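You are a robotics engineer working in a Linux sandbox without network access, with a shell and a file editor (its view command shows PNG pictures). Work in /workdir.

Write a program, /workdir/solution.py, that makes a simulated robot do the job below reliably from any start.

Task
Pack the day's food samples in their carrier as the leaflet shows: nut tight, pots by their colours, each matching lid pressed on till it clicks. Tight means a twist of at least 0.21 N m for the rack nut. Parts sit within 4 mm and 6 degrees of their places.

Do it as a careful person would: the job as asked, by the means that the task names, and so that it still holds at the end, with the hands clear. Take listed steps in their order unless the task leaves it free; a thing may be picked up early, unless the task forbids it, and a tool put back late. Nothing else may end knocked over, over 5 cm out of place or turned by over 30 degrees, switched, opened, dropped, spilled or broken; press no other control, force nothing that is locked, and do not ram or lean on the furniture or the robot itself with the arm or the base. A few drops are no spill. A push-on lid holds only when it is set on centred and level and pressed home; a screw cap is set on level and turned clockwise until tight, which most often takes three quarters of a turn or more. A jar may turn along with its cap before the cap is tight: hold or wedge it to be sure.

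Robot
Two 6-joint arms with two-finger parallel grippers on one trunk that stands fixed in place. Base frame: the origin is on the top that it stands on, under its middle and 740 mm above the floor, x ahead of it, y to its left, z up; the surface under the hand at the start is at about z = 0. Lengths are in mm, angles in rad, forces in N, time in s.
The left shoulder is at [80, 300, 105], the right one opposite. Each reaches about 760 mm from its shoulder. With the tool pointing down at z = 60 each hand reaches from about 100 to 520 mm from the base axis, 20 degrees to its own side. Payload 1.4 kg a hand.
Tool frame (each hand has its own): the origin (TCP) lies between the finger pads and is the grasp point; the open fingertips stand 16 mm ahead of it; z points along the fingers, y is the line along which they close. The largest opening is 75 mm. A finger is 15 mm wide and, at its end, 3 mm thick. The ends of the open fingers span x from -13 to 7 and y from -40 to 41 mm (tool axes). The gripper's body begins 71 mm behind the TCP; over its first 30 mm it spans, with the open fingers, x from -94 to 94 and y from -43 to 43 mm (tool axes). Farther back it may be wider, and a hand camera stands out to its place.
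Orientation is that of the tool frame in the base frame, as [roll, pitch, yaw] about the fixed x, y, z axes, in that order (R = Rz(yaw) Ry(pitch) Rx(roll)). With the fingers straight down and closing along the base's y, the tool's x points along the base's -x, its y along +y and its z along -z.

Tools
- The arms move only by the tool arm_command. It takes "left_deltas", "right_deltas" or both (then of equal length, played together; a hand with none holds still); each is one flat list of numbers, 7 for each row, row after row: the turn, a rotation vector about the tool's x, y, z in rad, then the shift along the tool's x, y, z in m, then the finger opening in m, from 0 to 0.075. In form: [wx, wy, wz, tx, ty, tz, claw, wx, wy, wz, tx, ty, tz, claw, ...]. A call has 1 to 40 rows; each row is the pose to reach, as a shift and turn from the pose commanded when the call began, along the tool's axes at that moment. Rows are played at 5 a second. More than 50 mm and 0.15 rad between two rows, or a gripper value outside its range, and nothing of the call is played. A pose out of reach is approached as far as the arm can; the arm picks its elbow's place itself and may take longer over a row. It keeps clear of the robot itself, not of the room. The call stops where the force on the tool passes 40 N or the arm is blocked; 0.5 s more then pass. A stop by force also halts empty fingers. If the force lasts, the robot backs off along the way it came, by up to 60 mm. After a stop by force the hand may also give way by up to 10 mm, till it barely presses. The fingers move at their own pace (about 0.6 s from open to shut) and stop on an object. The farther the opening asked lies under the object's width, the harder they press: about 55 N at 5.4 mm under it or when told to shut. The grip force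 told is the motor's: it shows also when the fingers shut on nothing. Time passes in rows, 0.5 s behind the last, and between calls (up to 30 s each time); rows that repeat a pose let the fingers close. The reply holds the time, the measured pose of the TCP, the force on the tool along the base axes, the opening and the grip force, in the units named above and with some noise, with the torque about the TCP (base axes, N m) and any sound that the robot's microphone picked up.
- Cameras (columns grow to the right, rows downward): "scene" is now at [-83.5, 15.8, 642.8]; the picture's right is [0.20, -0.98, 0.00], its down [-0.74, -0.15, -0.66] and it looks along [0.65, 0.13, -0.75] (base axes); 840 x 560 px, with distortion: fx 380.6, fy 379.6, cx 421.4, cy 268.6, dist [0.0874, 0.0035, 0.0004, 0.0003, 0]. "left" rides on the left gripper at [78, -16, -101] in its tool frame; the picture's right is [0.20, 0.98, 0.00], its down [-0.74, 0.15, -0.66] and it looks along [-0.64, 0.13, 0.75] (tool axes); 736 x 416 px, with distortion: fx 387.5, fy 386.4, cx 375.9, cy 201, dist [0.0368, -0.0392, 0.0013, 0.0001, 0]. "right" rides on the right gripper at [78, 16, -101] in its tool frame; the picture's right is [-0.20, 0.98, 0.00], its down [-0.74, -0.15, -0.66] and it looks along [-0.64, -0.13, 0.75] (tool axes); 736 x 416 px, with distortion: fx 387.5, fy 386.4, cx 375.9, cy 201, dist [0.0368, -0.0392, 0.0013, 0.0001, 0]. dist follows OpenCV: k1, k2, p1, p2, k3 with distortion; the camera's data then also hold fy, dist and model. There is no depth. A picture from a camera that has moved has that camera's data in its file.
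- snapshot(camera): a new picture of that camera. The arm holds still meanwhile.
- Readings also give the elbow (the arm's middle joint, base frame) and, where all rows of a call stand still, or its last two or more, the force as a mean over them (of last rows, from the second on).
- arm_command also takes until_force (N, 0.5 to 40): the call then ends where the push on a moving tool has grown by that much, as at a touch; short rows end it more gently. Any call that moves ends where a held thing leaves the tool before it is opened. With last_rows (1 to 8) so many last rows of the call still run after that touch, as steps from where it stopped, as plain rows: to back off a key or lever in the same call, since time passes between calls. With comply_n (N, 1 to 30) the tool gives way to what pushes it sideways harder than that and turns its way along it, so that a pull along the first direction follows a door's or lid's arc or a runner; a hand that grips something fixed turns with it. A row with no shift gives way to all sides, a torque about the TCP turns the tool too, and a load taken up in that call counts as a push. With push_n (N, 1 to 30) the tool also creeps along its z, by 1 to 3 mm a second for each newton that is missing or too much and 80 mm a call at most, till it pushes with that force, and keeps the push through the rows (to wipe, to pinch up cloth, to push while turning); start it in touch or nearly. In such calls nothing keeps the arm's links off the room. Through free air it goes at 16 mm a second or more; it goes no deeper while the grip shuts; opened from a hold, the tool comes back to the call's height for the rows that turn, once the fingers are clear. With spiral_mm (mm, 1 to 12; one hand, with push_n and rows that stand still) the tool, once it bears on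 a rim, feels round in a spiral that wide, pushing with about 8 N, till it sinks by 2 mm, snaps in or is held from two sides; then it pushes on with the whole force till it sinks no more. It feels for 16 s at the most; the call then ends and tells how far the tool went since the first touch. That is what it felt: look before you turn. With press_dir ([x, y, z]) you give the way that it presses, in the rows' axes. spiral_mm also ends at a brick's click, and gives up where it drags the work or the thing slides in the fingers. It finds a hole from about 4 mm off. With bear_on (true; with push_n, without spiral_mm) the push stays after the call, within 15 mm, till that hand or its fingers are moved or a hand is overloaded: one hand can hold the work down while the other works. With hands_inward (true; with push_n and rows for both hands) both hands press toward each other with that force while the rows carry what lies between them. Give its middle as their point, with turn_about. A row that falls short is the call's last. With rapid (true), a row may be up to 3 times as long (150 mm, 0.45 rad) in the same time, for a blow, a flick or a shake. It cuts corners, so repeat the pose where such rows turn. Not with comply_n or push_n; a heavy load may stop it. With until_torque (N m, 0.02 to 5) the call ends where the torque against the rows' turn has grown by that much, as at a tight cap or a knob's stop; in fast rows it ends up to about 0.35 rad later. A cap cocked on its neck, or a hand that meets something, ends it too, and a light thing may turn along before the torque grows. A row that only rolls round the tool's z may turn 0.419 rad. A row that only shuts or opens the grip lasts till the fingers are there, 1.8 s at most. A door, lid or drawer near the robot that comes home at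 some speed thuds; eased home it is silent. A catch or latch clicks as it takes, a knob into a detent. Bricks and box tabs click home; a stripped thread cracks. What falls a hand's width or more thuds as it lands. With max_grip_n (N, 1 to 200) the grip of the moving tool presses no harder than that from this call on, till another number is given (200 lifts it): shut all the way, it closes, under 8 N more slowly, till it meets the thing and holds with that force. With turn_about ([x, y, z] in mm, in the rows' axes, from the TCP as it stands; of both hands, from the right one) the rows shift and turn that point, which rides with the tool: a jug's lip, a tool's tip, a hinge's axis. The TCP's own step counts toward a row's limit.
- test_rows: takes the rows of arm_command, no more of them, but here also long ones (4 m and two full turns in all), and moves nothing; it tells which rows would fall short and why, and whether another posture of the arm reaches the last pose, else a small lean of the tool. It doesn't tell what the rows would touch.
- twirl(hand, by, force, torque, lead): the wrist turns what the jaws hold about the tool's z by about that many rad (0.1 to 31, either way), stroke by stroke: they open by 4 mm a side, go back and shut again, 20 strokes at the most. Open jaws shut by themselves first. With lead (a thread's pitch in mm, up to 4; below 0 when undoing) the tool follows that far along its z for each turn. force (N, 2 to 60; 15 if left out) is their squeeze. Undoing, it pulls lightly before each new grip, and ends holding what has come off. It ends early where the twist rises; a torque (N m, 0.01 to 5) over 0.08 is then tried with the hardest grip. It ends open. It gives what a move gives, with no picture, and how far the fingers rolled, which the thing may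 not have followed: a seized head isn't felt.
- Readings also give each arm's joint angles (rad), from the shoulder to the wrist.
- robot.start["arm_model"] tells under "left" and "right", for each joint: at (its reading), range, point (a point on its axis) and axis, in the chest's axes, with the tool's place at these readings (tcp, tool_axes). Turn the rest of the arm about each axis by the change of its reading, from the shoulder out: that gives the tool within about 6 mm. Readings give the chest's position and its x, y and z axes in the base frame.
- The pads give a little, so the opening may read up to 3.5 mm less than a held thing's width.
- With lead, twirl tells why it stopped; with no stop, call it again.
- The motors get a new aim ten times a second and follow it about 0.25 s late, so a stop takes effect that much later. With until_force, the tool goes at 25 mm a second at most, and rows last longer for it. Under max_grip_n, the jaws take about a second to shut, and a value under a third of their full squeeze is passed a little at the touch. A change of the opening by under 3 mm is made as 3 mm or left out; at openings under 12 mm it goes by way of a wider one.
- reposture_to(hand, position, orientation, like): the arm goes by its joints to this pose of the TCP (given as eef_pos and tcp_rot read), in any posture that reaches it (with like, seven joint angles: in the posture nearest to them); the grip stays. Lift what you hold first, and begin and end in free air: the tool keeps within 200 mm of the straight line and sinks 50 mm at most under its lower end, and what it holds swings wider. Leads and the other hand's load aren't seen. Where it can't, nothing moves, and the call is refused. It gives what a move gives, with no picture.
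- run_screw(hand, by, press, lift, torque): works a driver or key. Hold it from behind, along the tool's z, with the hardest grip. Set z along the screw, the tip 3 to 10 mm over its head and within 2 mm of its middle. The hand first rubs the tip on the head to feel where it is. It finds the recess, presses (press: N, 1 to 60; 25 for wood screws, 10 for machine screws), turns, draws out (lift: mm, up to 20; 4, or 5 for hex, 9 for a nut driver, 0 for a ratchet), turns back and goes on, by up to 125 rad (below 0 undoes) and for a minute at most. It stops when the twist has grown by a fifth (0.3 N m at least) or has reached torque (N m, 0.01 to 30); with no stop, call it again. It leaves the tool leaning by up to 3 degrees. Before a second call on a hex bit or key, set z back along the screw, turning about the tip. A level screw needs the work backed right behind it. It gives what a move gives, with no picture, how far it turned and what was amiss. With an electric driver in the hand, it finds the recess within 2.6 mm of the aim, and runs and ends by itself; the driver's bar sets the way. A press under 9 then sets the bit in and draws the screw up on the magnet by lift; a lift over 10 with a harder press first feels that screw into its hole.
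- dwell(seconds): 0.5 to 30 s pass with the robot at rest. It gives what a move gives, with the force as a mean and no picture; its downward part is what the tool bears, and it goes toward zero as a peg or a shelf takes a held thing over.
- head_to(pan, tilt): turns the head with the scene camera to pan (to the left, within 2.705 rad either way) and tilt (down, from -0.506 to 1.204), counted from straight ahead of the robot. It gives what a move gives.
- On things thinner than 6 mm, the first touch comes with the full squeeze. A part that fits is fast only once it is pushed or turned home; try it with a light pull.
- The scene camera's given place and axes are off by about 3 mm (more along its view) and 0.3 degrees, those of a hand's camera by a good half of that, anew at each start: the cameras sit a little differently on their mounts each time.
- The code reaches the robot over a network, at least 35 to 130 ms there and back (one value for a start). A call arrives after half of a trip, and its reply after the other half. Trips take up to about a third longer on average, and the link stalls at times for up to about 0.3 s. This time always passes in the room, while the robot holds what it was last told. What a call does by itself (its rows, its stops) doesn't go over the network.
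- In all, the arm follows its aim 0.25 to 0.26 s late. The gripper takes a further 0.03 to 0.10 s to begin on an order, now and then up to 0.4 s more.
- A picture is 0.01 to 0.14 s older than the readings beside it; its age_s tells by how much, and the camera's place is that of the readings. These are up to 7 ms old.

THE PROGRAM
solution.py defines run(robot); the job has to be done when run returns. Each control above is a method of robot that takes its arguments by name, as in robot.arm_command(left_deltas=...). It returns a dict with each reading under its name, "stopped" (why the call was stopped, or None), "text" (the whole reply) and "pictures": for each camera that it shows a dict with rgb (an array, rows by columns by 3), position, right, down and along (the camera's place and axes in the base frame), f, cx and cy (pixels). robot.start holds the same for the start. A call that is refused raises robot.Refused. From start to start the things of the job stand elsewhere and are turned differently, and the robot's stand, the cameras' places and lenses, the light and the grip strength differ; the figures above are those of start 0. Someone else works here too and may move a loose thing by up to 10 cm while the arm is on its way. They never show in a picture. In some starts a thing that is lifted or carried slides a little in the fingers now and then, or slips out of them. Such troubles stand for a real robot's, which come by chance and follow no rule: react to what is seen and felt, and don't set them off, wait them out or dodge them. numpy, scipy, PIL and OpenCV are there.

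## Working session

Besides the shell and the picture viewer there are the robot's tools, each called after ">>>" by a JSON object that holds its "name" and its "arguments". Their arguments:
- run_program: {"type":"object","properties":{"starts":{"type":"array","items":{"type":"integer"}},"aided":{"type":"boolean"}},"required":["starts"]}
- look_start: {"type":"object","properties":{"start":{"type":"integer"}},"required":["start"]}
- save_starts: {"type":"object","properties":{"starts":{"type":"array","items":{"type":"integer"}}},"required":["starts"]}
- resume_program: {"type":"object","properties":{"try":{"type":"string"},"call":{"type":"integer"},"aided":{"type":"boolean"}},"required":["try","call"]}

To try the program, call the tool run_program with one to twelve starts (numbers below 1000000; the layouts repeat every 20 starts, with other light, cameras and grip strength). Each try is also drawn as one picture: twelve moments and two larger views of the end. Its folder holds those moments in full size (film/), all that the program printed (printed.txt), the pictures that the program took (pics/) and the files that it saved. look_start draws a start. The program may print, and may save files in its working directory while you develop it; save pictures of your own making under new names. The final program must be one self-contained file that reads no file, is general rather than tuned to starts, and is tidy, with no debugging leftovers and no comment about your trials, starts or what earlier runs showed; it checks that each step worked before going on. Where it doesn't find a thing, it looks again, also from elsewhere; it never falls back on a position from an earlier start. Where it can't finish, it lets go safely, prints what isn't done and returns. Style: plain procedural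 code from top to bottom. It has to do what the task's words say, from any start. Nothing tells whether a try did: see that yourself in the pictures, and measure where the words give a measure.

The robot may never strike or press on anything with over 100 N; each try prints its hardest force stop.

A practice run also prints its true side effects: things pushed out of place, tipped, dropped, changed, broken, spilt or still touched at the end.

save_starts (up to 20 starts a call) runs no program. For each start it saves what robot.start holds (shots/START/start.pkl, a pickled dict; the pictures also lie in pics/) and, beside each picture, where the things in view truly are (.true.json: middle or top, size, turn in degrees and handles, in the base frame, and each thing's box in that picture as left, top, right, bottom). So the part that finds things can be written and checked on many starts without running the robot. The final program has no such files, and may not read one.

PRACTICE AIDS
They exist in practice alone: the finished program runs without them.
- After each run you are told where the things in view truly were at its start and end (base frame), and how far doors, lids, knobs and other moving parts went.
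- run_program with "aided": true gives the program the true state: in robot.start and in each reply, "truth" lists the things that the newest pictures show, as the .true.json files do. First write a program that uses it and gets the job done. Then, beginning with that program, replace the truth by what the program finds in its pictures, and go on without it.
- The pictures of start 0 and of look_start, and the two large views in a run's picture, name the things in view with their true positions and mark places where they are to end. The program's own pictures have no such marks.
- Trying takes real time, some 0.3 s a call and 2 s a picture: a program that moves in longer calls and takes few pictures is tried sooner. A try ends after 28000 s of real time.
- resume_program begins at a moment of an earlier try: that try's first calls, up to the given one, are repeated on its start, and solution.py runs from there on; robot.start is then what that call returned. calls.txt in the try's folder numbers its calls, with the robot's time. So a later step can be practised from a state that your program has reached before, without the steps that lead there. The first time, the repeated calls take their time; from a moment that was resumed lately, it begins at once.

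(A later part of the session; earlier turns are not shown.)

>>> {"name": "run_program", "arguments": {"starts": [4000,4001,4002,4003,4004,4005,4006,4007,4008,4009,4010,4011], "aided": false}}

```text
start 4000: the program ran to its end; ended at 1168 s after 437 calls; force stops 0; side effects: none; picture: runs/064_start4000/film.png
truly, at the start (base frame, mm): sample carrier middle [282.0, 60.0, 53.0], turned -82.0 degrees; cold pack middle [253.0, 309.0, 15.0], turned -92.0 degrees; cold pack middle [325.0, 306.0, 15.0], turned -92.0 degrees; pot rack middle [441.0, 311.0, 33.0], turned 85.0 degrees; lentil sample pot middle [381.0, -260.0, 37.0], turned -92.0 degrees; omelette sample pot middle [254.0, -176.0, 37.0], turned -92.0 degrees; salad sample pot middle [384.0, -180.0, 37.0], turned -92.0 degrees; custard sample pot middle [251.0, -256.0, 37.0], turned -92.0 degrees; rack nut middle [237.0, -108.0, 11.0], turned -100.0 degrees; red pot lid middle [320.0, -138.0, 10.0], turned -92.0 degrees; blue pot lid middle [455.0, -133.0, 10.0], turned -92.0 degrees; green pot lid middle [451.0, -263.0, 10.0], turned -92.0 degrees; yellow pot lid middle [317.0, -223.0, 10.0], turned -92.0 degrees; cold pack tray middle [365.0, 305.0, 6.0], turned -92.0 degrees; sample pot tray middle [358.0, -189.0, 5.0], turned -92.0 degrees; red napkin middle [323.0, -445.0, 25.0], its own corners [[270.0, -353.0, 6.0], [270.0, -498.0, 7.0], [350.0, -537.0, 49.0], [384.0, -357.0, 6.0]], 35% lying open
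truly, at the end (base frame, mm): sample carrier middle [282.0, 60.0, 53.0], turned -82.0 degrees; cold pack middle [321.0, 65.0, 21.0], turned -82.0 degrees; cold pack middle [241.0, 56.0, 21.0], turned 98.0 degrees; pot rack middle [282.0, 60.0, 71.0], turned 98.0 degrees; lentil sample pot middle [315.0, 111.0, 65.0], turned -51.0 degrees; omelette sample pot middle [329.0, 21.0, 65.0], turned -116.0 degrees; salad sample pot middle [236.0, 100.0, 65.0], turned -11.0 degrees; custard sample pot middle [249.0, 8.0, 65.0], turned -58.0 degrees; rack nut middle [282.0, 60.0, 98.0], turned 168.0 degrees; red pot lid middle [315.0, 111.0, 97.0], turned -54.0 degrees; blue pot lid middle [329.0, 21.0, 97.0], turned -57.0 degrees; green pot lid middle [236.0, 100.0, 97.0], turned 46.0 degrees; yellow pot lid middle [249.0, 8.0, 97.0], turned 13.0 degrees; red napkin middle [323.0, -445.0, 25.0], its own corners [[270.0, -353.0, 6.0], [270.0, -498.0, 7.0], [350.0, -537.0, 49.0], [384.0, -357.0, 6.0]], 35% lying open; cane basket middle [295.0, -428.0, 20.0], turned -90.0 degrees; teal t-shirt middle [457.0, 559.0, 48.0], its own corners (two of the hem, then the upper outer ends) [[466.0, 465.0, 8.0], [439.0, 569.0, 6.0], [586.0, 478.0, 16.0], [398.0, 490.0, 5.0]], the middle of its top edge [490.0, 669.0, 9.0], 12% lying open
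The carrier is packed.

start 4001: the program ran to its end; ended at 1114 s after 439 calls; force stops 0; side effects: none; picture: runs/064_start4001/film.png
truly, at the start (base frame, mm): sample carrier middle [279.0, 32.0, 53.0], turned -84.0 degrees; cold pack middle [171.0, 272.0, 15.0], turned -90.0 degrees; cold pack middle [243.0, 272.0, 15.0], turned -90.0 degrees; pot rack middle [353.0, 271.0, 33.0], turned -90.0 degrees; lentil sample pot middle [333.0, -289.0, 37.0], turned -88.0 degrees; omelette sample pot middle [200.0, -215.0, 37.0], turned -88.0 degrees; salad sample pot middle [330.0, -209.0, 37.0], turned -88.0 degrees; custard sample pot middle [203.0, -295.0, 37.0], turned -88.0 degrees; rack nut middle [212.0, -159.0, 11.0], turned 38.0 degrees; red pot lid middle [291.0, -143.0, 10.0], turned 170.0 degrees; blue pot lid middle [397.0, -156.0, 10.0], turned -88.0 degrees; green pot lid middle [420.0, -254.0, 10.0], turned 82.0 degrees; yellow pot lid middle [267.0, -257.0, 10.0], turned -88.0 degrees; cold pack tray middle [283.0, 271.0, 6.0], turned -90.0 degrees; sample pot tray middle [305.0, -220.0, 5.0], turned -88.0 degrees; teal t-shirt middle [407.0, 509.0, 48.0], its own corners (two of the hem, then the upper outer ends) [[416.0, 415.0, 8.0], [389.0, 519.0, 6.0], [536.0, 428.0, 16.0], [348.0, 440.0, 5.0]], the middle of its top edge [440.0, 619.0, 9.0], 12% lying open
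truly, at the end (base frame, mm): sample carrier middle [278.0, 32.0, 53.0], turned -84.0 degrees; cold pack middle [239.0, 26.0, 21.0], turned -84.0 degrees; cold pack middle [319.0, 36.0, 21.0], turned -84.0 degrees; pot rack middle [278.0, 32.0, 71.0], turned -84.0 degrees; lentil sample pot middle [314.0, 83.0, 65.0], turned 47.0 degrees; omelette sample pot middle [324.0, -10.0, 65.0], turned -156.0 degrees; salad sample pot middle [234.0, 74.0, 65.0], turned -11.0 degrees; custard sample pot middle [245.0, -17.0, 65.0], turned 31.0 degrees; rack nut middle [278.0, 32.0, 98.0], turned 8.0 degrees; red pot lid middle [314.0, 83.0, 97.0], turned 140.0 degrees; blue pot lid middle [324.0, -10.0, 97.0], turned -35.0 degrees; green pot lid middle [234.0, 74.0, 97.0], turned 130.0 degrees; yellow pot lid middle [245.0, -17.0, 97.0], turned -52.0 degrees; red napkin middle [273.0, -495.0, 25.0], its own corners [[220.0, -403.0, 6.0], [220.0, -548.0, 7.0], [300.0, -587.0, 49.0], [334.0, -407.0, 6.0]], 35% lying open; cane basket middle [245.0, -478.0, 20.0], turned -90.0 degrees; teal t-shirt middle [407.0, 509.0, 48.0], its own corners (two of the hem, then the upper outer ends) [[416.0, 415.0, 8.0], [389.0, 519.0, 6.0], [536.0, 428.0, 16.0], [348.0, 440.0, 5.0]], the middle of its top edge [440.0, 619.0, 9.0], 12% lying open
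The carrier is packed.

start 4002: the program ran to its end; ended at 1203 s after 462 calls; force stops 0; side effects: none; picture: runs/064_start4002/film.png
truly, at the start (base frame, mm): sample carrier middle [363.0, 102.0, 53.0], turned -3.0 degrees; cold pack middle [246.0, 349.0, 15.0], turned -83.0 degrees; cold pack middle [318.0, 357.0, 15.0], turned -83.0 degrees; pot rack middle [427.0, 370.0, 33.0], turned -83.0 degrees; lentil sample pot middle [375.0, -205.0, 37.0], turned -91.0 degrees; omelette sample pot middle [246.0, -122.0, 37.0], turned -91.0 degrees; salad sample pot middle [376.0, -125.0, 37.0], turned -91.0 degrees; custard sample pot middle [245.0, -201.0, 37.0], turned -91.0 degrees; rack nut middle [248.0, -57.0, 11.0], turned -91.0 degrees; red pot lid middle [312.0, -83.0, 10.0], turned -91.0 degrees; blue pot lid middle [470.0, -59.0, 10.0], turned -128.0 degrees; green pot lid middle [444.0, -206.0, 10.0], turned -91.0 degrees; yellow pot lid middle [310.0, -168.0, 10.0], turned -91.0 degrees; cold pack tray middle [358.0, 362.0, 6.0], turned -83.0 degrees; red napkin middle [323.0, -395.0, 25.0], its own corners [[270.0, -303.0, 6.0], [270.0, -448.0, 7.0], [350.0, -487.0, 49.0], [384.0, -307.0, 6.0]], 35% lying open; cane basket middle [295.0, -378.0, 20.0], turned -90.0 degrees
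truly, at the end (base frame, mm): sample carrier middle [364.0, 102.0, 53.0], turned -3.0 degrees; cold pack middle [362.0, 61.0, 21.0], turned -4.0 degrees; cold pack middle [367.0, 141.0, 21.0], turned 177.0 degrees; pot rack middle [363.0, 102.0, 71.0], turned 177.0 degrees; lentil sample pot middle [319.0, 145.0, 65.0], turned -24.0 degrees; omelette sample pot middle [411.0, 139.0, 65.0], turned -26.0 degrees; salad sample pot middle [314.0, 63.0, 65.0], turned -70.0 degrees; custard sample pot middle [407.0, 59.0, 65.0], turned -10.0 degrees; rack nut middle [364.0, 102.0, 98.0], turned -74.0 degrees; red pot lid middle [319.0, 145.0, 97.0], turned -37.0 degrees; blue pot lid middle [411.0, 139.0, 97.0], turned 162.0 degrees; green pot lid middle [314.0, 63.0, 97.0], turned 36.0 degrees; yellow pot lid middle [407.0, 59.0, 97.0], turned -72.0 degrees; red napkin middle [323.0, -395.0, 25.0], its own corners [[270.0, -303.0, 6.0], [270.0, -448.0, 7.0], [350.0, -487.0, 49.0], [384.0, -307.0, 6.0]], 35% lying open; cane basket middle [295.0, -378.0, 20.0], turned -90.0 degrees; cold pack tray middle [358.0, 362.0, 6.0], turned -83.0 degrees
The carrier is packed.

start 4003: the program ran to its end; ended at 1133 s after 441 calls; force stops 0; side effects: none; picture: runs/064_start4003/film.png
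truly, at the start (base frame, mm): sample carrier middle [235.0, 13.0, 53.0], turned 0.0 degrees; cold pack middle [203.0, 260.0, 15.0], turned -94.0 degrees; cold pack middle [275.0, 255.0, 15.0], turned -94.0 degrees; pot rack middle [385.0, 247.0, 33.0], turned -94.0 degrees; lentil sample pot middle [331.0, -302.0, 37.0], turned -96.0 degrees; omelette sample pot middle [211.0, -208.0, 37.0], turned -96.0 degrees; salad sample pot middle [340.0, -223.0, 37.0], turned -96.0 degrees; custard sample pot middle [202.0, -288.0, 37.0], turned -96.0 degrees; rack nut middle [218.0, -144.0, 11.0], turned -96.0 degrees; red pot lid middle [280.0, -176.0, 10.0], turned -96.0 degrees; blue pot lid middle [415.0, -181.0, 10.0], turned -96.0 degrees; green pot lid middle [420.0, -251.0, 10.0], turned 79.0 degrees; yellow pot lid middle [270.0, -260.0, 10.0], turned -96.0 degrees; cold pack tray middle [315.0, 252.0, 6.0], turned -94.0 degrees; sample pot tray middle [314.0, -230.0, 5.0], turned -96.0 degrees; teal t-shirt middle [407.0, 509.0, 48.0], its own corners (two of the hem, then the upper outer ends) [[416.0, 415.0, 8.0], [389.0, 519.0, 6.0], [536.0, 428.0, 16.0], [348.0, 440.0, 5.0]], the middle of its top edge [440.0, 619.0, 9.0], 12% lying open
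truly, at the end (base frame, mm): sample carrier middle [235.0, 13.0, 53.0], turned 0.0 degrees; cold pack middle [234.0, -26.0, 21.0], turned 0.0 degrees; cold pack middle [234.0, 53.0, 21.0], turned 0.0 degrees; pot rack middle [234.0, 14.0, 71.0], turned -180.0 degrees; lentil sample pot middle [189.0, 54.0, 65.0], turned -25.0 degrees; omelette sample pot middle [281.0, 53.0, 65.0], turned -67.0 degrees; salad sample pot middle [189.0, -27.0, 65.0], turned -116.0 degrees; custard sample pot middle [281.0, -27.0, 65.0], turned -108.0 degrees; rack nut middle [235.0, 13.0, 98.0], turned -107.0 degrees; red pot lid middle [189.0, 54.0, 97.0], turned -54.0 degrees; blue pot lid middle [281.0, 53.0, 97.0], turned -68.0 degrees; green pot lid middle [189.0, -27.0, 97.0], turned 141.0 degrees; yellow pot lid middle [281.0, -27.0, 97.0], turned -55.0 degrees; red napkin middle [273.0, -495.0, 25.0], its own corners [[220.0, -403.0, 6.0], [220.0, -548.0, 7.0], [300.0, -587.0, 49.0], [334.0, -407.0, 6.0]], 35% lying open; cane basket middle [245.0, -478.0, 20.0], turned -90.0 degrees; teal t-shirt middle [407.0, 509.0, 48.0], its own corners (two of the hem, then the upper outer ends) [[416.0, 415.0, 8.0], [389.0, 519.0, 6.0], [536.0, 428.0, 16.0], [348.0, 440.0, 5.0]], the middle of its top edge [440.0, 619.0, 9.0], 12% lying open
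the blue lid has moved
the blue lid has moved
The carrier is packed.

start 4004: the program ran to its end; ended at 1236 s after 459 calls; force stops 0; side effects: none; picture: runs/064_start4004/film.png
truly, at the start (base frame, mm): sample carrier middle [324.0, 18.0, 53.0], turned 82.0 degrees; cold pack middle [253.0, 260.0, 15.0], turned -89.0 degrees; cold pack middle [325.0, 261.0, 15.0], turned -89.0 degrees; pot rack middle [435.0, 263.0, 33.0], turned -89.0 degrees; lentil sample pot middle [386.0, -304.0, 37.0], turned -87.0 degrees; omelette sample pot middle [252.0, -231.0, 37.0], turned -87.0 degrees; salad sample pot middle [382.0, -224.0, 37.0], turned -87.0 degrees; custard sample pot middle [256.0, -311.0, 37.0], turned -87.0 degrees; rack nut middle [230.0, -149.0, 11.0], turned -115.0 degrees; red pot lid middle [315.0, -188.0, 10.0], turned -87.0 degrees; blue pot lid middle [449.0, -171.0, 10.0], turned -87.0 degrees; green pot lid middle [462.0, -250.0, 10.0], turned -24.0 degrees; yellow pot lid middle [319.0, -273.0, 10.0], turned -87.0 degrees; cold pack tray middle [365.0, 262.0, 6.0], turned -89.0 degrees; sample pot tray middle [357.0, -236.0, 5.0], turned -87.0 degrees; teal t-shirt middle [457.0, 509.0, 48.0], its own corners (two of the hem, then the upper outer ends) [[466.0, 415.0, 8.0], [439.0, 519.0, 6.0], [586.0, 428.0, 16.0], [398.0, 440.0, 5.0]], the middle of its top edge [490.0, 619.0, 9.0], 12% lying open
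truly, at the end (base frame, mm): sample carrier middle [324.0, 18.0, 53.0], turned 82.0 degrees; cold pack middle [363.0, 13.0, 21.0], turned -98.0 degrees; cold pack middle [285.0, 22.0, 21.0], turned -98.0 degrees; pot rack middle [323.0, 17.0, 71.0], turned -98.0 degrees; lentil sample pot middle [278.0, -22.0, 65.0], turned -48.0 degrees; omelette sample pot middle [290.0, 68.0, 65.0], turned -10.0 degrees; salad sample pot middle [358.0, -33.0, 65.0], turned -98.0 degrees; custard sample pot middle [369.0, 57.0, 65.0], turned -28.0 degrees; rack nut middle [324.0, 18.0, 98.0], turned -90.0 degrees; red pot lid middle [278.0, -22.0, 97.0], turned 41.0 degrees; blue pot lid middle [290.0, 68.0, 97.0], turned -77.0 degrees; green pot lid middle [358.0, -33.0, 97.0], turned -1.0 degrees; yellow pot lid middle [369.0, 57.0, 97.0], turned -37.0 degrees; cane basket middle [295.0, -478.0, 20.0], turned -90.0 degrees; red napkin middle [323.0, -495.0, 25.0], its own corners [[270.0, -403.0, 6.0], [270.0, -548.0, 7.0], [350.0, -587.0, 49.0], [384.0, -407.0, 6.0]], 35% lying open; teal t-shirt middle [457.0, 509.0, 48.0], its own corners (two of the hem, then the upper outer ends) [[466.0, 415.0, 8.0], [439.0, 519.0, 6.0], [586.0, 428.0, 16.0], [398.0, 440.0, 5.0]], the middle of its top edge [490.0, 619.0, 9.0], 12% lying open
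stopped in row 11 (left hand): the held thing left the tool; the commanded pose is now the measured one
the cold pack 2 slipped out
the cold pack 2 has moved
The carrier is packed.

start 4005: the program ran to its end; ended at 1142 s after 448 calls; force stops 0; side effects: none; picture: runs/064_start4005/film.png
truly, at the start (base frame, mm): sample carrier middle [258.0, 10.0, 53.0], turned -96.0 degrees; cold pack middle [186.0, 266.0, 15.0], turned -94.0 degrees; cold pack middle [258.0, 261.0, 15.0], turned -94.0 degrees; pot rack middle [367.0, 254.0, 33.0], turned -94.0 degrees; lentil sample pot middle [340.0, -300.0, 37.0], turned -90.0 degrees; omelette sample pot middle [210.0, -220.0, 37.0], turned -90.0 degrees; salad sample pot middle [340.0, -220.0, 37.0], turned -90.0 degrees; custard sample pot middle [210.0, -300.0, 37.0], turned -90.0 degrees; rack nut middle [210.0, -155.0, 11.0], turned -90.0 degrees; red pot lid middle [275.0, -180.0, 10.0], turned -90.0 degrees; blue pot lid middle [410.0, -170.0, 10.0], turned -90.0 degrees; green pot lid middle [410.0, -300.0, 10.0], turned -90.0 degrees; yellow pot lid middle [275.0, -265.0, 10.0], turned -90.0 degrees; cold pack tray middle [298.0, 259.0, 6.0], turned -94.0 degrees; sample pot tray middle [315.0, -230.0, 5.0], turned -90.0 degrees; teal t-shirt middle [407.0, 509.0, 48.0], its own corners (two of the hem, then the upper outer ends) [[416.0, 415.0, 8.0], [389.0, 519.0, 6.0], [536.0, 428.0, 16.0], [348.0, 440.0, 5.0]], the middle of its top edge [440.0, 619.0, 9.0], 12% lying open
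truly, at the end (base frame, mm): sample carrier middle [258.0, 10.0, 53.0], turned -96.0 degrees; cold pack middle [297.0, 6.0, 21.0], turned -95.0 degrees; cold pack middle [218.0, 14.0, 21.0], turned -96.0 degrees; pot rack middle [258.0, 10.0, 71.0], turned -95.0 degrees; lentil sample pot middle [302.0, 53.0, 65.0], turned -42.0 degrees; omelette sample pot middle [293.0, -41.0, 65.0], turned -174.0 degrees; salad sample pot middle [222.0, 59.0, 65.0], turned -18.0 degrees; custard sample pot middle [213.0, -33.0, 65.0], turned -17.0 degrees; rack nut middle [258.0, 10.0, 98.0], turned -134.0 degrees; red pot lid middle [302.0, 53.0, 97.0], turned -58.0 degrees; blue pot lid middle [293.0, -41.0, 97.0], turned -145.0 degrees; green pot lid middle [222.0, 59.0, 97.0], turned 74.0 degrees; yellow pot lid middle [213.0, -33.0, 97.0], turned -42.0 degrees; red napkin middle [273.0, -495.0, 25.0], its own corners [[220.0, -403.0, 6.0], [220.0, -548.0, 7.0], [300.0, -587.0, 49.0], [334.0, -407.0, 6.0]], 35% lying open; cane basket middle [245.0, -478.0, 20.0], turned -90.0 degrees; teal t-shirt middle [407.0, 509.0, 48.0], its own corners (two of the hem, then the upper outer ends) [[416.0, 415.0, 8.0], [389.0, 519.0, 6.0], [536.0, 428.0, 16.0], [348.0, 440.0, 5.0]], the middle of its top edge [440.0, 619.0, 9.0], 12% lying open
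The carrier is packed.

start 4006: the program ran to its end; ended at 1172 s after 457 calls; force stops 0; side effects: none; picture: runs/064_start4006/film.png
truly, at the start (base frame, mm): sample carrier middle [298.0, 24.0, 53.0], turned 170.0 degrees; cold pack middle [203.0, 270.0, 15.0], turned -90.0 degrees; cold pack middle [275.0, 270.0, 15.0], turned -90.0 degrees; pot rack middle [385.0, 270.0, 33.0], turned -90.0 degrees; lentil sample pot middle [340.0, -290.0, 37.0], turned -87.0 degrees; omelette sample pot middle [206.0, -218.0, 37.0], turned -87.0 degrees; salad sample pot middle [336.0, -210.0, 37.0], turned -87.0 degrees; custard sample pot middle [211.0, -297.0, 37.0], turned -87.0 degrees; rack nut middle [203.0, -153.0, 11.0], turned -87.0 degrees; red pot lid middle [269.0, -174.0, 10.0], turned -87.0 degrees; blue pot lid middle [426.0, -187.0, 10.0], turned 83.0 degrees; green pot lid middle [410.0, -286.0, 10.0], turned -87.0 degrees; yellow pot lid middle [274.0, -259.0, 10.0], turned -87.0 degrees; cold pack tray middle [315.0, 270.0, 6.0], turned -90.0 degrees; sample pot tray middle [312.0, -222.0, 5.0], turned -87.0 degrees; teal t-shirt middle [407.0, 509.0, 48.0], its own corners (two of the hem, then the upper outer ends) [[416.0, 415.0, 8.0], [389.0, 519.0, 6.0], [536.0, 428.0, 16.0], [348.0, 440.0, 5.0]], the middle of its top edge [440.0, 619.0, 9.0], 12% lying open
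truly, at the end (base frame, mm): sample carrier middle [298.0, 24.0, 53.0], turned 170.0 degrees; cold pack middle [306.0, 63.0, 21.0], turned -10.0 degrees; cold pack middle [290.0, -17.0, 21.0], turned -10.0 degrees; pot rack middle [298.0, 23.0, 71.0], turned 170.0 degrees; lentil sample pot middle [336.0, -25.0, 65.0], turned 167.0 degrees; omelette sample pot middle [246.0, -7.0, 65.0], turned -69.0 degrees; salad sample pot middle [349.0, 54.0, 65.0], turned -45.0 degrees; custard sample pot middle [258.0, 69.0, 65.0], turned 24.0 degrees; rack nut middle [298.0, 24.0, 98.0], turned -124.0 degrees; red pot lid middle [336.0, -25.0, 97.0], turned -67.0 degrees; blue pot lid middle [246.0, -7.0, 97.0], turned 145.0 degrees; green pot lid middle [349.0, 54.0, 97.0], turned 50.0 degrees; yellow pot lid middle [258.0, 69.0, 97.0], turned -70.0 degrees; red napkin middle [273.0, -495.0, 25.0], its own corners [[220.0, -403.0, 6.0], [220.0, -548.0, 7.0], [300.0, -587.0, 49.0], [334.0, -407.0, 6.0]], 35% lying open; cane basket middle [245.0, -478.0, 20.0], turned -90.0 degrees; teal t-shirt middle [407.0, 509.0, 48.0], its own corners (two of the hem, then the upper outer ends) [[416.0, 415.0, 8.0], [389.0, 519.0, 6.0], [536.0, 428.0, 16.0], [348.0, 440.0, 5.0]], the middle of its top edge [440.0, 619.0, 9.0], 12% lying open
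something is in the way
The carrier is packed.

start 4007: the program ran to its end; ended at 1075 s after 419 calls; force stops 0; side effects: none; picture: runs/064_start4007/film.png
truly, at the start (base frame, mm): sample carrier middle [338.0, -22.0, 53.0], turned -10.0 degrees; cold pack middle [229.0, 218.0, 15.0], turned -89.0 degrees; cold pack middle [301.0, 219.0, 15.0], turned -89.0 degrees; pot rack middle [411.0, 220.0, 33.0], turned -89.0 degrees; lentil sample pot middle [374.0, -348.0, 37.0], turned -90.0 degrees; omelette sample pot middle [244.0, -269.0, 37.0], turned -90.0 degrees; salad sample pot middle [374.0, -268.0, 37.0], turned -90.0 degrees; custard sample pot middle [244.0, -349.0, 37.0], turned -90.0 degrees; rack nut middle [252.0, -186.0, 11.0], turned -117.0 degrees; red pot lid middle [309.0, -228.0, 10.0], turned -90.0 degrees; blue pot lid middle [413.0, -199.0, 10.0], turned 173.0 degrees; green pot lid middle [459.0, -339.0, 10.0], turned 127.0 degrees; yellow pot lid middle [309.0, -313.0, 10.0], turned -90.0 degrees; sample pot tray middle [349.0, -278.0, 5.0], turned -90.0 degrees; cold pack tray middle [341.0, 219.0, 6.0], turned -89.0 degrees; teal t-shirt middle [457.0, 459.0, 48.0], its own corners (two of the hem, then the upper outer ends) [[466.0, 365.0, 8.0], [439.0, 469.0, 6.0], [586.0, 378.0, 16.0], [398.0, 390.0, 5.0]], the middle of its top edge [490.0, 569.0, 9.0], 12% lying open
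truly, at the end (base frame, mm): sample carrier middle [338.0, -22.0, 53.0], turned -10.0 degrees; cold pack middle [331.0, -61.0, 21.0], turned 170.0 degrees; cold pack middle [343.0, 16.0, 21.0], turned -10.0 degrees; pot rack middle [338.0, -23.0, 71.0], turned 170.0 degrees; lentil sample pot middle [298.0, 24.0, 65.0], turned 3.0 degrees; omelette sample pot middle [389.0, 8.0, 65.0], turned -80.0 degrees; salad sample pot middle [286.0, -54.0, 65.0], turned -40.0 degrees; custard sample pot middle [377.0, -70.0, 65.0], turned -75.0 degrees; rack nut middle [338.0, -22.0, 98.0], turned 172.0 degrees; red pot lid middle [298.0, 24.0, 97.0], turned -46.0 degrees; blue pot lid middle [389.0, 8.0, 97.0], turned 167.0 degrees; green pot lid middle [286.0, -54.0, 97.0], turned 128.0 degrees; yellow pot lid middle [377.0, -70.0, 97.0], turned -73.0 degrees; cane basket middle [295.0, -528.0, 20.0], turned -90.0 degrees; red napkin middle [323.0, -545.0, 25.0], its own corners [[270.0, -453.0, 6.0], [270.0, -598.0, 7.0], [350.0, -637.0, 49.0], [384.0, -457.0, 6.0]], 35% lying open; teal t-shirt middle [457.0, 459.0, 48.0], its own corners (two of the hem, then the upper outer ends) [[466.0, 365.0, 8.0], [439.0, 469.0, 6.0], [586.0, 378.0, 16.0], [398.0, 390.0, 5.0]], the middle of its top edge [490.0, 569.0, 9.0], 12% lying open
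the blue pot has moved
The carrier is packed.

start 4008: the program ran to its end; ended at 1307 s after 481 calls; force stops 0; side effects: none; picture: runs/064_start4008/film.png
truly, at the start (base frame, mm): sample carrier middle [268.0, 24.0, 53.0], turned -102.0 degrees; cold pack middle [203.0, 270.0, 15.0], turned -90.0 degrees; cold pack middle [275.0, 270.0, 15.0], turned -90.0 degrees; pot rack middle [385.0, 270.0, 33.0], turned -90.0 degrees; lentil sample pot middle [340.0, -300.0, 37.0], turned -90.0 degrees; omelette sample pot middle [210.0, -220.0, 37.0], turned -90.0 degrees; salad sample pot middle [340.0, -220.0, 37.0], turned -90.0 degrees; custard sample pot middle [210.0, -300.0, 37.0], turned -90.0 degrees; rack nut middle [210.0, -155.0, 11.0], turned -90.0 degrees; red pot lid middle [275.0, -180.0, 10.0], turned -90.0 degrees; blue pot lid middle [430.0, -184.0, 10.0], turned -179.0 degrees; green pot lid middle [410.0, -300.0, 10.0], turned -90.0 degrees; yellow pot lid middle [275.0, -265.0, 10.0], turned -90.0 degrees; cold pack tray middle [315.0, 270.0, 6.0], turned -90.0 degrees; sample pot tray middle [315.0, -230.0, 5.0], turned -90.0 degrees; teal t-shirt middle [407.0, 509.0, 48.0], its own corners (two of the hem, then the upper outer ends) [[416.0, 415.0, 8.0], [389.0, 519.0, 6.0], [536.0, 428.0, 16.0], [348.0, 440.0, 5.0]], the middle of its top edge [440.0, 619.0, 9.0], 12% lying open
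truly, at the end (base frame, mm): sample carrier middle [268.0, 24.0, 53.0], turned -102.0 degrees; cold pack middle [227.0, 33.0, 21.0], turned 78.0 degrees; cold pack middle [307.0, 15.0, 21.0], turned -102.0 degrees; pot rack middle [267.0, 24.0, 71.0], turned -102.0 degrees; lentil sample pot middle [317.0, 60.0, 65.0], turned -15.0 degrees; omelette sample pot middle [298.0, -29.0, 65.0], turned -125.0 degrees; salad sample pot middle [238.0, 76.0, 65.0], turned -30.0 degrees; custard sample pot middle [219.0, -12.0, 65.0], turned -20.0 degrees; rack nut middle [268.0, 24.0, 98.0], turned -127.0 degrees; red pot lid middle [317.0, 60.0, 97.0], turned -65.0 degrees; blue pot lid middle [298.0, -29.0, 97.0], turned -138.0 degrees; green pot lid middle [238.0, 76.0, 97.0], turned 31.0 degrees; yellow pot lid middle [219.0, -12.0, 97.0], turned -40.0 degrees; red napkin middle [273.0, -495.0, 25.0], its own corners [[220.0, -403.0, 6.0], [220.0, -548.0, 7.0], [300.0, -587.0, 49.0], [334.0, -407.0, 6.0]], 35% lying open; cane basket middle [245.0, -478.0, 20.0], turned -90.0 degrees; teal t-shirt middle [407.0, 509.0, 48.0], its own corners (two of the hem, then the upper outer ends) [[416.0, 415.0, 8.0], [389.0, 519.0, 6.0], [536.0, 428.0, 16.0], [348.0, 440.0, 5.0]], the middle of its top edge [440.0, 619.0, 9.0], 12% lying open
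the cold pack 1 has moved
stopped in row 7 (left hand): the held thing left the tool; the commanded pose is now the measured one
the cold pack 2 slipped out
The carrier is packed.

start 4009: the program ran to its end; ended at 1055 s after 421 calls; force stops 0; side effects: none; picture: runs/064_start4009/film.png
truly, at the start (base frame, mm): sample carrier middle [276.0, 4.0, 53.0], turned -86.0 degrees; cold pack middle [195.0, 254.0, 15.0], turned -93.0 degrees; cold pack middle [267.0, 251.0, 15.0], turned -93.0 degrees; pot rack middle [377.0, 245.0, 33.0], turned -93.0 degrees; lentil sample pot middle [340.0, -300.0, 37.0], turned -90.0 degrees; omelette sample pot middle [210.0, -220.0, 37.0], turned -90.0 degrees; salad sample pot middle [340.0, -220.0, 37.0], turned -90.0 degrees; custard sample pot middle [210.0, -300.0, 37.0], turned -90.0 degrees; rack nut middle [207.0, -137.0, 11.0], turned -32.0 degrees; red pot lid middle [275.0, -180.0, 10.0], turned -90.0 degrees; blue pot lid middle [424.0, -193.0, 10.0], turned 22.0 degrees; green pot lid middle [410.0, -300.0, 10.0], turned -90.0 degrees; yellow pot lid middle [275.0, -265.0, 10.0], turned -90.0 degrees; cold pack tray middle [307.0, 249.0, 6.0], turned -93.0 degrees; sample pot tray middle [315.0, -230.0, 5.0], turned -90.0 degrees; teal t-shirt middle [407.0, 509.0, 48.0], its own corners (two of the hem, then the upper outer ends) [[416.0, 415.0, 8.0], [389.0, 519.0, 6.0], [536.0, 428.0, 16.0], [348.0, 440.0, 5.0]], the middle of its top edge [440.0, 619.0, 9.0], 12% lying open
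truly, at the end (base frame, mm): sample carrier middle [276.0, 4.0, 53.0], turned -86.0 degrees; cold pack middle [237.0, 0.0, 21.0], turned -86.0 degrees; cold pack middle [316.0, 6.0, 21.0], turned -86.0 degrees; pot rack middle [276.0, 3.0, 71.0], turned -86.0 degrees; lentil sample pot middle [312.0, 50.0, 65.0], turned -17.0 degrees; omelette sample pot middle [320.0, -40.0, 65.0], turned 12.0 degrees; salad sample pot middle [232.0, 46.0, 65.0], turned -17.0 degrees; custard sample pot middle [240.0, -46.0, 65.0], turned -7.0 degrees; rack nut middle [276.0, 4.0, 98.0], turned -22.0 degrees; red pot lid middle [312.0, 50.0, 97.0], turned -66.0 degrees; blue pot lid middle [320.0, -40.0, 97.0], turned 102.0 degrees; green pot lid middle [232.0, 46.0, 97.0], turned 147.0 degrees; yellow pot lid middle [240.0, -46.0, 97.0], turned 35.0 degrees; red napkin middle [273.0, -495.0, 25.0], its own corners [[220.0, -403.0, 6.0], [220.0, -548.0, 7.0], [300.0, -587.0, 49.0], [334.0, -407.0, 6.0]], 35% lying open; cane basket middle [245.0, -478.0, 20.0], turned -90.0 degrees; teal t-shirt middle [407.0, 509.0, 48.0], its own corners (two of the hem, then the upper outer ends) [[416.0, 415.0, 8.0], [389.0, 519.0, 6.0], [536.0, 428.0, 16.0], [348.0, 440.0, 5.0]], the middle of its top edge [440.0, 619.0, 9.0], 12% lying open
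The carrier is packed.

start 4010: the program ran to its end; ended at 1142 s after 427 calls; force stops 0; side effects: none; picture: runs/064_start4010/film.png
truly, at the start (base frame, mm): sample carrier middle [245.0, 7.0, 53.0], turned -87.0 degrees; cold pack middle [203.0, 270.0, 15.0], turned -90.0 degrees; cold pack middle [275.0, 270.0, 15.0], turned -90.0 degrees; pot rack middle [385.0, 270.0, 33.0], turned -90.0 degrees; lentil sample pot middle [340.0, -300.0, 37.0], turned -90.0 degrees; omelette sample pot middle [210.0, -220.0, 37.0], turned -90.0 degrees; salad sample pot middle [340.0, -220.0, 37.0], turned -90.0 degrees; custard sample pot middle [210.0, -300.0, 37.0], turned -90.0 degrees; rack nut middle [193.0, -154.0, 11.0], turned 8.0 degrees; red pot lid middle [275.0, -180.0, 10.0], turned -90.0 degrees; blue pot lid middle [418.0, -197.0, 10.0], turned 17.0 degrees; green pot lid middle [410.0, -300.0, 10.0], turned -90.0 degrees; yellow pot lid middle [275.0, -265.0, 10.0], turned -90.0 degrees; cold pack tray middle [315.0, 270.0, 6.0], turned -90.0 degrees; sample pot tray middle [315.0, -230.0, 5.0], turned -90.0 degrees; teal t-shirt middle [407.0, 509.0, 48.0], its own corners (two of the hem, then the upper outer ends) [[416.0, 415.0, 8.0], [389.0, 519.0, 6.0], [536.0, 428.0, 16.0], [348.0, 440.0, 5.0]], the middle of its top edge [440.0, 619.0, 9.0], 12% lying open
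truly, at the end (base frame, mm): sample carrier middle [246.0, 7.0, 53.0], turned -87.0 degrees; cold pack middle [286.0, 9.0, 21.0], turned -87.0 degrees; cold pack middle [207.0, 3.0, 21.0], turned -86.0 degrees; pot rack middle [246.0, 6.0, 71.0], turned -87.0 degrees; lentil sample pot middle [282.0, 53.0, 65.0], turned -43.0 degrees; omelette sample pot middle [289.0, -38.0, 65.0], turned -136.0 degrees; salad sample pot middle [204.0, 51.0, 65.0], turned -23.0 degrees; custard sample pot middle [209.0, -42.0, 65.0], turned -3.0 degrees; rack nut middle [246.0, 7.0, 98.0], turned 27.0 degrees; red pot lid middle [282.0, 53.0, 97.0], turned -32.0 degrees; blue pot lid middle [289.0, -38.0, 97.0], turned 68.0 degrees; green pot lid middle [204.0, 51.0, 97.0], turned 59.0 degrees; yellow pot lid middle [209.0, -42.0, 97.0], turned -15.0 degrees; red napkin middle [273.0, -495.0, 25.0], its own corners [[220.0, -403.0, 6.0], [220.0, -548.0, 7.0], [300.0, -587.0, 49.0], [334.0, -407.0, 6.0]], 35% lying open; cane basket middle [245.0, -478.0, 20.0], turned -90.0 degrees; teal t-shirt middle [407.0, 509.0, 48.0], its own corners (two of the hem, then the upper outer ends) [[416.0, 415.0, 8.0], [389.0, 519.0, 6.0], [536.0, 428.0, 16.0], [348.0, 440.0, 5.0]], the middle of its top edge [440.0, 619.0, 9.0], 12% lying open
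The carrier is packed.

start 4011: the program ran to its end; ended at 1152 s after 436 calls; force stops 0; side effects: none; picture: runs/064_start4011/film.png
truly, at the start (base frame, mm): sample carrier middle [299.0, 122.0, 53.0], turned 89.0 degrees; cold pack middle [248.0, 368.0, 15.0], turned -88.0 degrees; cold pack middle [320.0, 370.0, 15.0], turned -88.0 degrees; pot rack middle [430.0, 374.0, 33.0], turned -88.0 degrees; lentil sample pot middle [375.0, -189.0, 37.0], turned -88.0 degrees; omelette sample pot middle [243.0, -114.0, 37.0], turned -88.0 degrees; salad sample pot middle [373.0, -109.0, 37.0], turned -88.0 degrees; custard sample pot middle [246.0, -194.0, 37.0], turned -88.0 degrees; rack nut middle [229.0, -59.0, 11.0], turned 3.0 degrees; red pot lid middle [306.0, -71.0, 10.0], turned -88.0 degrees; blue pot lid middle [441.0, -56.0, 10.0], turned -88.0 degrees; green pot lid middle [445.0, -186.0, 10.0], turned -88.0 degrees; yellow pot lid middle [309.0, -156.0, 10.0], turned -88.0 degrees; cold pack tray middle [360.0, 372.0, 6.0], turned -88.0 degrees; red napkin middle [323.0, -395.0, 25.0], its own corners [[270.0, -303.0, 6.0], [270.0, -448.0, 7.0], [350.0, -487.0, 49.0], [384.0, -307.0, 6.0]], 35% lying open; cane basket middle [295.0, -378.0, 20.0], turned -90.0 degrees
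truly, at the end (base frame, mm): sample carrier middle [299.0, 122.0, 53.0], turned 89.0 degrees; cold pack middle [259.0, 123.0, 21.0], turned -91.0 degrees; pot rack middle [299.0, 122.0, 71.0], turned -91.0 degrees; lentil sample pot middle [258.0, 77.0, 65.0], turned -46.0 degrees; omelette sample pot middle [258.0, 168.0, 65.0], turned -61.0 degrees; salad sample pot middle [337.0, 75.0, 65.0], turned -15.0 degrees; custard sample pot middle [340.0, 168.0, 65.0], turned -4.0 degrees; rack nut middle [299.0, 122.0, 98.0], turned 26.0 degrees; red pot lid middle [258.0, 77.0, 97.0], turned -109.0 degrees; blue pot lid middle [258.0, 168.0, 97.0], turned -77.0 degrees; green pot lid middle [337.0, 75.0, 97.0], turned 28.0 degrees; yellow pot lid middle [340.0, 168.0, 97.0], turned -45.0 degrees; red napkin middle [323.0, -395.0, 25.0], its own corners [[270.0, -303.0, 6.0], [270.0, -448.0, 7.0], [350.0, -487.0, 49.0], [384.0, -307.0, 6.0]], 35% lying open; cane basket middle [295.0, -378.0, 20.0], turned -90.0 degrees; cold pack tray middle [360.0, 372.0, 6.0], turned -88.0 degrees; teal t-shirt middle [457.0, 609.0, 48.0], its own corners (two of the hem, then the upper outer ends) [[466.0, 515.0, 8.0], [439.0, 619.0, 6.0], [586.0, 528.0, 16.0], [398.0, 540.0, 5.0]], the middle of its top edge [490.0, 719.0, 9.0], 12% lying open
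The carrier is packed.
```

```bash
cd /workdir; ls runs/064_start4011 runs/064_start4011/film; head -c 1500 runs/064_start4011/calls.txt; echo; grep -n -i "click\|twist\|torque" runs/064_start4011/calls.txt | head -40
```

```text
runs/064_start4011:
calls.txt
film
film.png
pics
printed.txt
solution.py

runs/064_start4011/film:
00_0s.png
01_45s.png
02_100s.png
03_151s.png
04_235s.png
05_325s.png
06_519s.png
07_647s.png
08_755s.png
09_870s.png
10_1066s.png
11_1152s.png
1 1.1 s reposture_to
2 4.3 s arm_command
3 5.4 s reposture_to
4 8.6 s arm_command
5 8.7 s snapshot
6 28.0 s arm_command
7 29.3 s arm_command
8 29.4 s snapshot
9 29.5 s snapshot
10 37.4 s arm_command
11 37.5 s snapshot
12 37.7 s snapshot
13 44.4 s arm_command
14 44.5 s snapshot
15 44.6 s snapshot
16 51.1 s arm_command
17 51.2 s snapshot
18 51.3 s snapshot
19 58.2 s arm_command
20 58.2 s snapshot
21 58.4 s snapshot
22 68.2 s arm_command
23 69.2 s arm_command
24 78.2 s arm_command
25 83.8 s arm_command
26 83.8 s snapshot
27 84.0 s snapshot
28 92.0 s arm_command
29 92.0 s snapshot
30 92.2 s snapshot
31 99.3 s arm_command
32 99.4 s snapshot
33 99.6 s snapshot
34 107.8 s arm_command
35 107.9 s snapshot
36 108.1 s snapshot
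37 114.8 s arm_command
38 114.8 s snapshot
39 115.0 s snapshot
40 124.9 s arm_command
41 130.3 s arm_command
42 130.3 s snapshot
43 141.3 s arm_command
44 143.3 s arm_command
45 143.4 s snapshot
46 146.7 s arm_command
47 146.7 s snapshot
48 151.4 s arm_command
49 151.5 s snapshot
50 153.7 s arm_command
51 161.8 s arm_command
52 161.9 s snapshot
53 165.5 s arm_command
54 165.6 s snapshot
55 169.3 s arm_command
56 169.4 s snapshot
57 173.8 s arm_command
58 177.2 s arm_command
59 179.2 s arm_command
60 181.2 s arm_command
61 182.0 s arm_command
62 183.6 s arm_command
63 185.6 s arm_command
64 185.7 s snapshot
65 186.1 s snapshot
66 195.1 s arm_command
67 195.2 s snapshot
68 198.4 s arm_command
69 198.5 s snapshot
70 203.2 s arm_command
71 203.3 s snapshot
72 205.5 s 
```

View /workdir/runs/064_start4011/film.png

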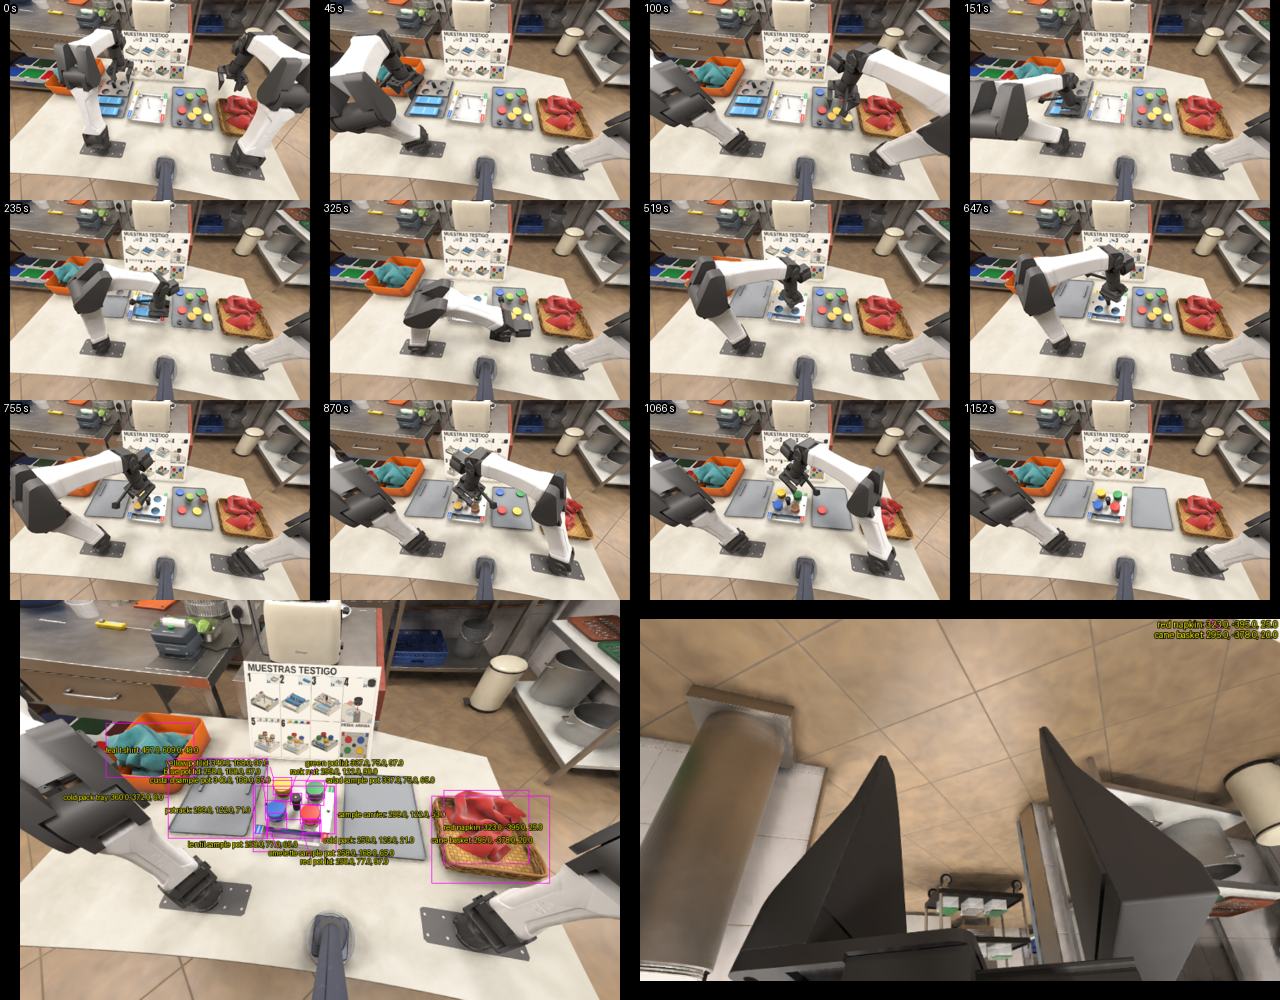

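```bash
cd /workdir; ls runs/064_start4011/pics | grep png | sed -n 1,80p | tr '\n' ' '; echo; grep -n "^def " solution.py | sed -n '100,200p'; sed -n '1955,2008p' solution.py
```

```text
000_left.png 000_right.png 000_scene.png 006_scene.png 010_left.png 011_scene.png 014_left.png 015_scene.png 018_left.png 019_scene.png 022_left.png 023_scene.png 026_left.png 027_scene.png 035_right.png 036_scene.png 039_right.png 040_scene.png 043_right.png 044_scene.png 047_right.png 048_scene.png 051_right.png 052_scene.png 056_scene.png 060_left.png 062_left.png 065_left.png 069_left.png 071_left.png 073_left.png 083_left.png 084_scene.png 086_left.png 089_left.png 091_left.png 095_left.png 097_left.png 099_left.png 102_left.png 111_left.png 112_scene.png 115_left.png 118_left.png 120_left.png 124_scene.png 125_left.png 127_left.png 129_left.png 144_left.png 145_scene.png 148_left.png 151_left.png 153_left.png 156_left.png 159_left.png 161_left.png 163_left.png 170_left.png 173_left.png 175_left.png 184_left.png 190_left.png 197_left.png 204_left.png 211_left.png 217_left.png 224_left.png 231_left.png 248_left.png 265_left.png 280_left.png 281_scene.png 284_left.png 286_left.png 288_left.png 293_left.png 295_left.png 297_left.png 303_left.png 
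1060:def drive(arm, waypoints):
1071:def shift_up(arm, height):
1076:def come_down(arm, T, clear, last):
1090:def free_lag(arm, T):
1095:def rehearse(arm, aim, clear, last, tolerance, check):
1111:def pressing_command(arm, q, point, force):
1117:def press(arm, q, point, force):
1122:def set_fingers(arm, opening, squeeze=200):
1151:def map_cells(points):
1155:def paint(heights, corners, height):
1159:def height_map(some_bodies):
1167:def map_surroundings(skip=()):
1177:def other_arm(arm):
1181:def nearest_arm(point):
1185:def terrain(arm, skip=()):
1196:def hand_points(openings, thing=None, T=None):
1203:def intrusion(maps, poses, points):
1215:def shoulder_room(arm, q):
1222:def arc(arm, start, goal, tuck):
1237:def route(arm, start, goal, points, maps, hold=None):
1261:def travel(arm, goal):
1271:def lies(thing):
1275:def grasps(thing):
1297:def seat_on(parent, T):
1302:def place_of(seat):
1306:def on_pot(seat):
1310:def turned(thing, place, grasp):
1317:def tool_for(thing, place, grasp, planned):
1326:def pose_costs(arm, poses, clear, give, points, maps):
1343:def pressing_costs(arm, poses, point):
1349:def choose_plan(thing, seat):
1381:def park(arm):
1388:def hover(arm, point, turn):
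1407:def look_at(arm, point, turn):
1412:def take_stock(view, things):
1421:def steady_look(camera, moved):
1431:def survey():
1464:def get_bearings(robot):
1475:def look_closely(point, turn):
1481:def is_there(thing):
1492:def find(thing):
1510:def lose(thing, why):
1517:def is_missed(view, thing):
1523:def keep_track(camera, needed=None):
1547:def see_where_it_stays(arm, thing):
1560:def pick_up(plan):
1590:def check_hold(arm):
1598:def watch_carrier(camera):
1605:def has_room(arm, T):
1611:def carry_over(arm, seat, planned):
1637:def slant_in(arm, seat, planned):
1653:def lower_in(arm, T, asked):
1663:def jiggle(arm, T, radius):
1678:def set_down(arm, seat, planned):
1696:def press_home(arm):
1710:def thread_takes(arm):
1720:def goes_home(arm, seat, planned):
1728:def let_go(arm, parent):
1740:def move(plan):
1754:def put_back(arm):
1767:def clear_hand(arm):
1780:def back_off():
1808:def plan_strokes():
1826:def resists(twists):
1832:def tighten():
1875:def sits(thing, seat):
1883:def still_open(pairs):
1889:def detours(thing, seat):
1907:def next_plan(pairs):
1930:def stow(pairs):
1957:def far_first(pairs, arm):
1962:def screw_on():
1975:def pack_carrier():
1997:def run(robot):


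def far_first(pairs, arm):
    """Far seats come first, so that the hand needn't reach over what it has set down."""
    return sorted(pairs, key=lambda pair: -bearing(arm, place_of(pair[1])[:3, 3])[1])


def screw_on():
    """Set the nut on the stud and tighten it; tells whether it is tight."""
    for _ in range(4):
        if world.nut.tight or not stow([(world.nut, seat_on(world.carrier, pose(THREAD_START * UP)))]):
            break
        try:
            tighten()
        except Setback as setback:
            print(setback)
            back_off()
    return world.nut.tight


def pack_carrier():
    """Follow the leaflet; returns the names of the steps that are not done."""
    carrier = world.carrier
    pockets = [seat_on(carrier, pose((0, y, FLOOR_TOP))) for y in (-POCKET_Y, POCKET_Y)]
    packs = far_first([(pack, pocket) for pocket in pockets for pack in world.packs], world.left)
    rack = [(world.rack, seat_on(carrier, pose(WALL_TOP * UP)))]
    pots = far_first([(world.pots[colour], seat_on(carrier, pose((a * HOLE_X, b * HOLE_Y, PACK_TOP))))
                      for colour, (a, b) in CORNERS.items()], world.right)
    lids = [(world.lids[pot.colour], seat_on(pot, pose(LID_REST * UP))) for pot, _ in pots]
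    steps = [('the cold packs', packs), ('the rack', rack), ('the nut', None), ('the pots', pots), ('the lids', lids)]
    for number, (_, pairs) in enumerate(steps):
        if not (stow(pairs) if pairs else screw_on()):
            return [name for name, _ in steps[number:]]
    for arm in world.arms:
        park(arm)
    shows = look(world.scene).shows
    for lid, _ in lids:
        if shows[lid.name] is False:
            see_where_it_stays(nearest_arm(where(lid)[:3, 3]), lid)
    return ['the lids'] if still_open(lids) else []


def run(robot):
    try:
        get_bearings(robot)
        undone = pack_carrier()
    except Setback as setback:
        undone = [f'the job ({setback})']
    for arm in world.arms:
        try:
            clear_hand(arm)
        except Setback as setback:
            undone.append(f'clearing the {arm.name} hand ({setback})')
    print('Not done: ' + ', '.join(undone) if undone else 'The carrier is packed.')
```

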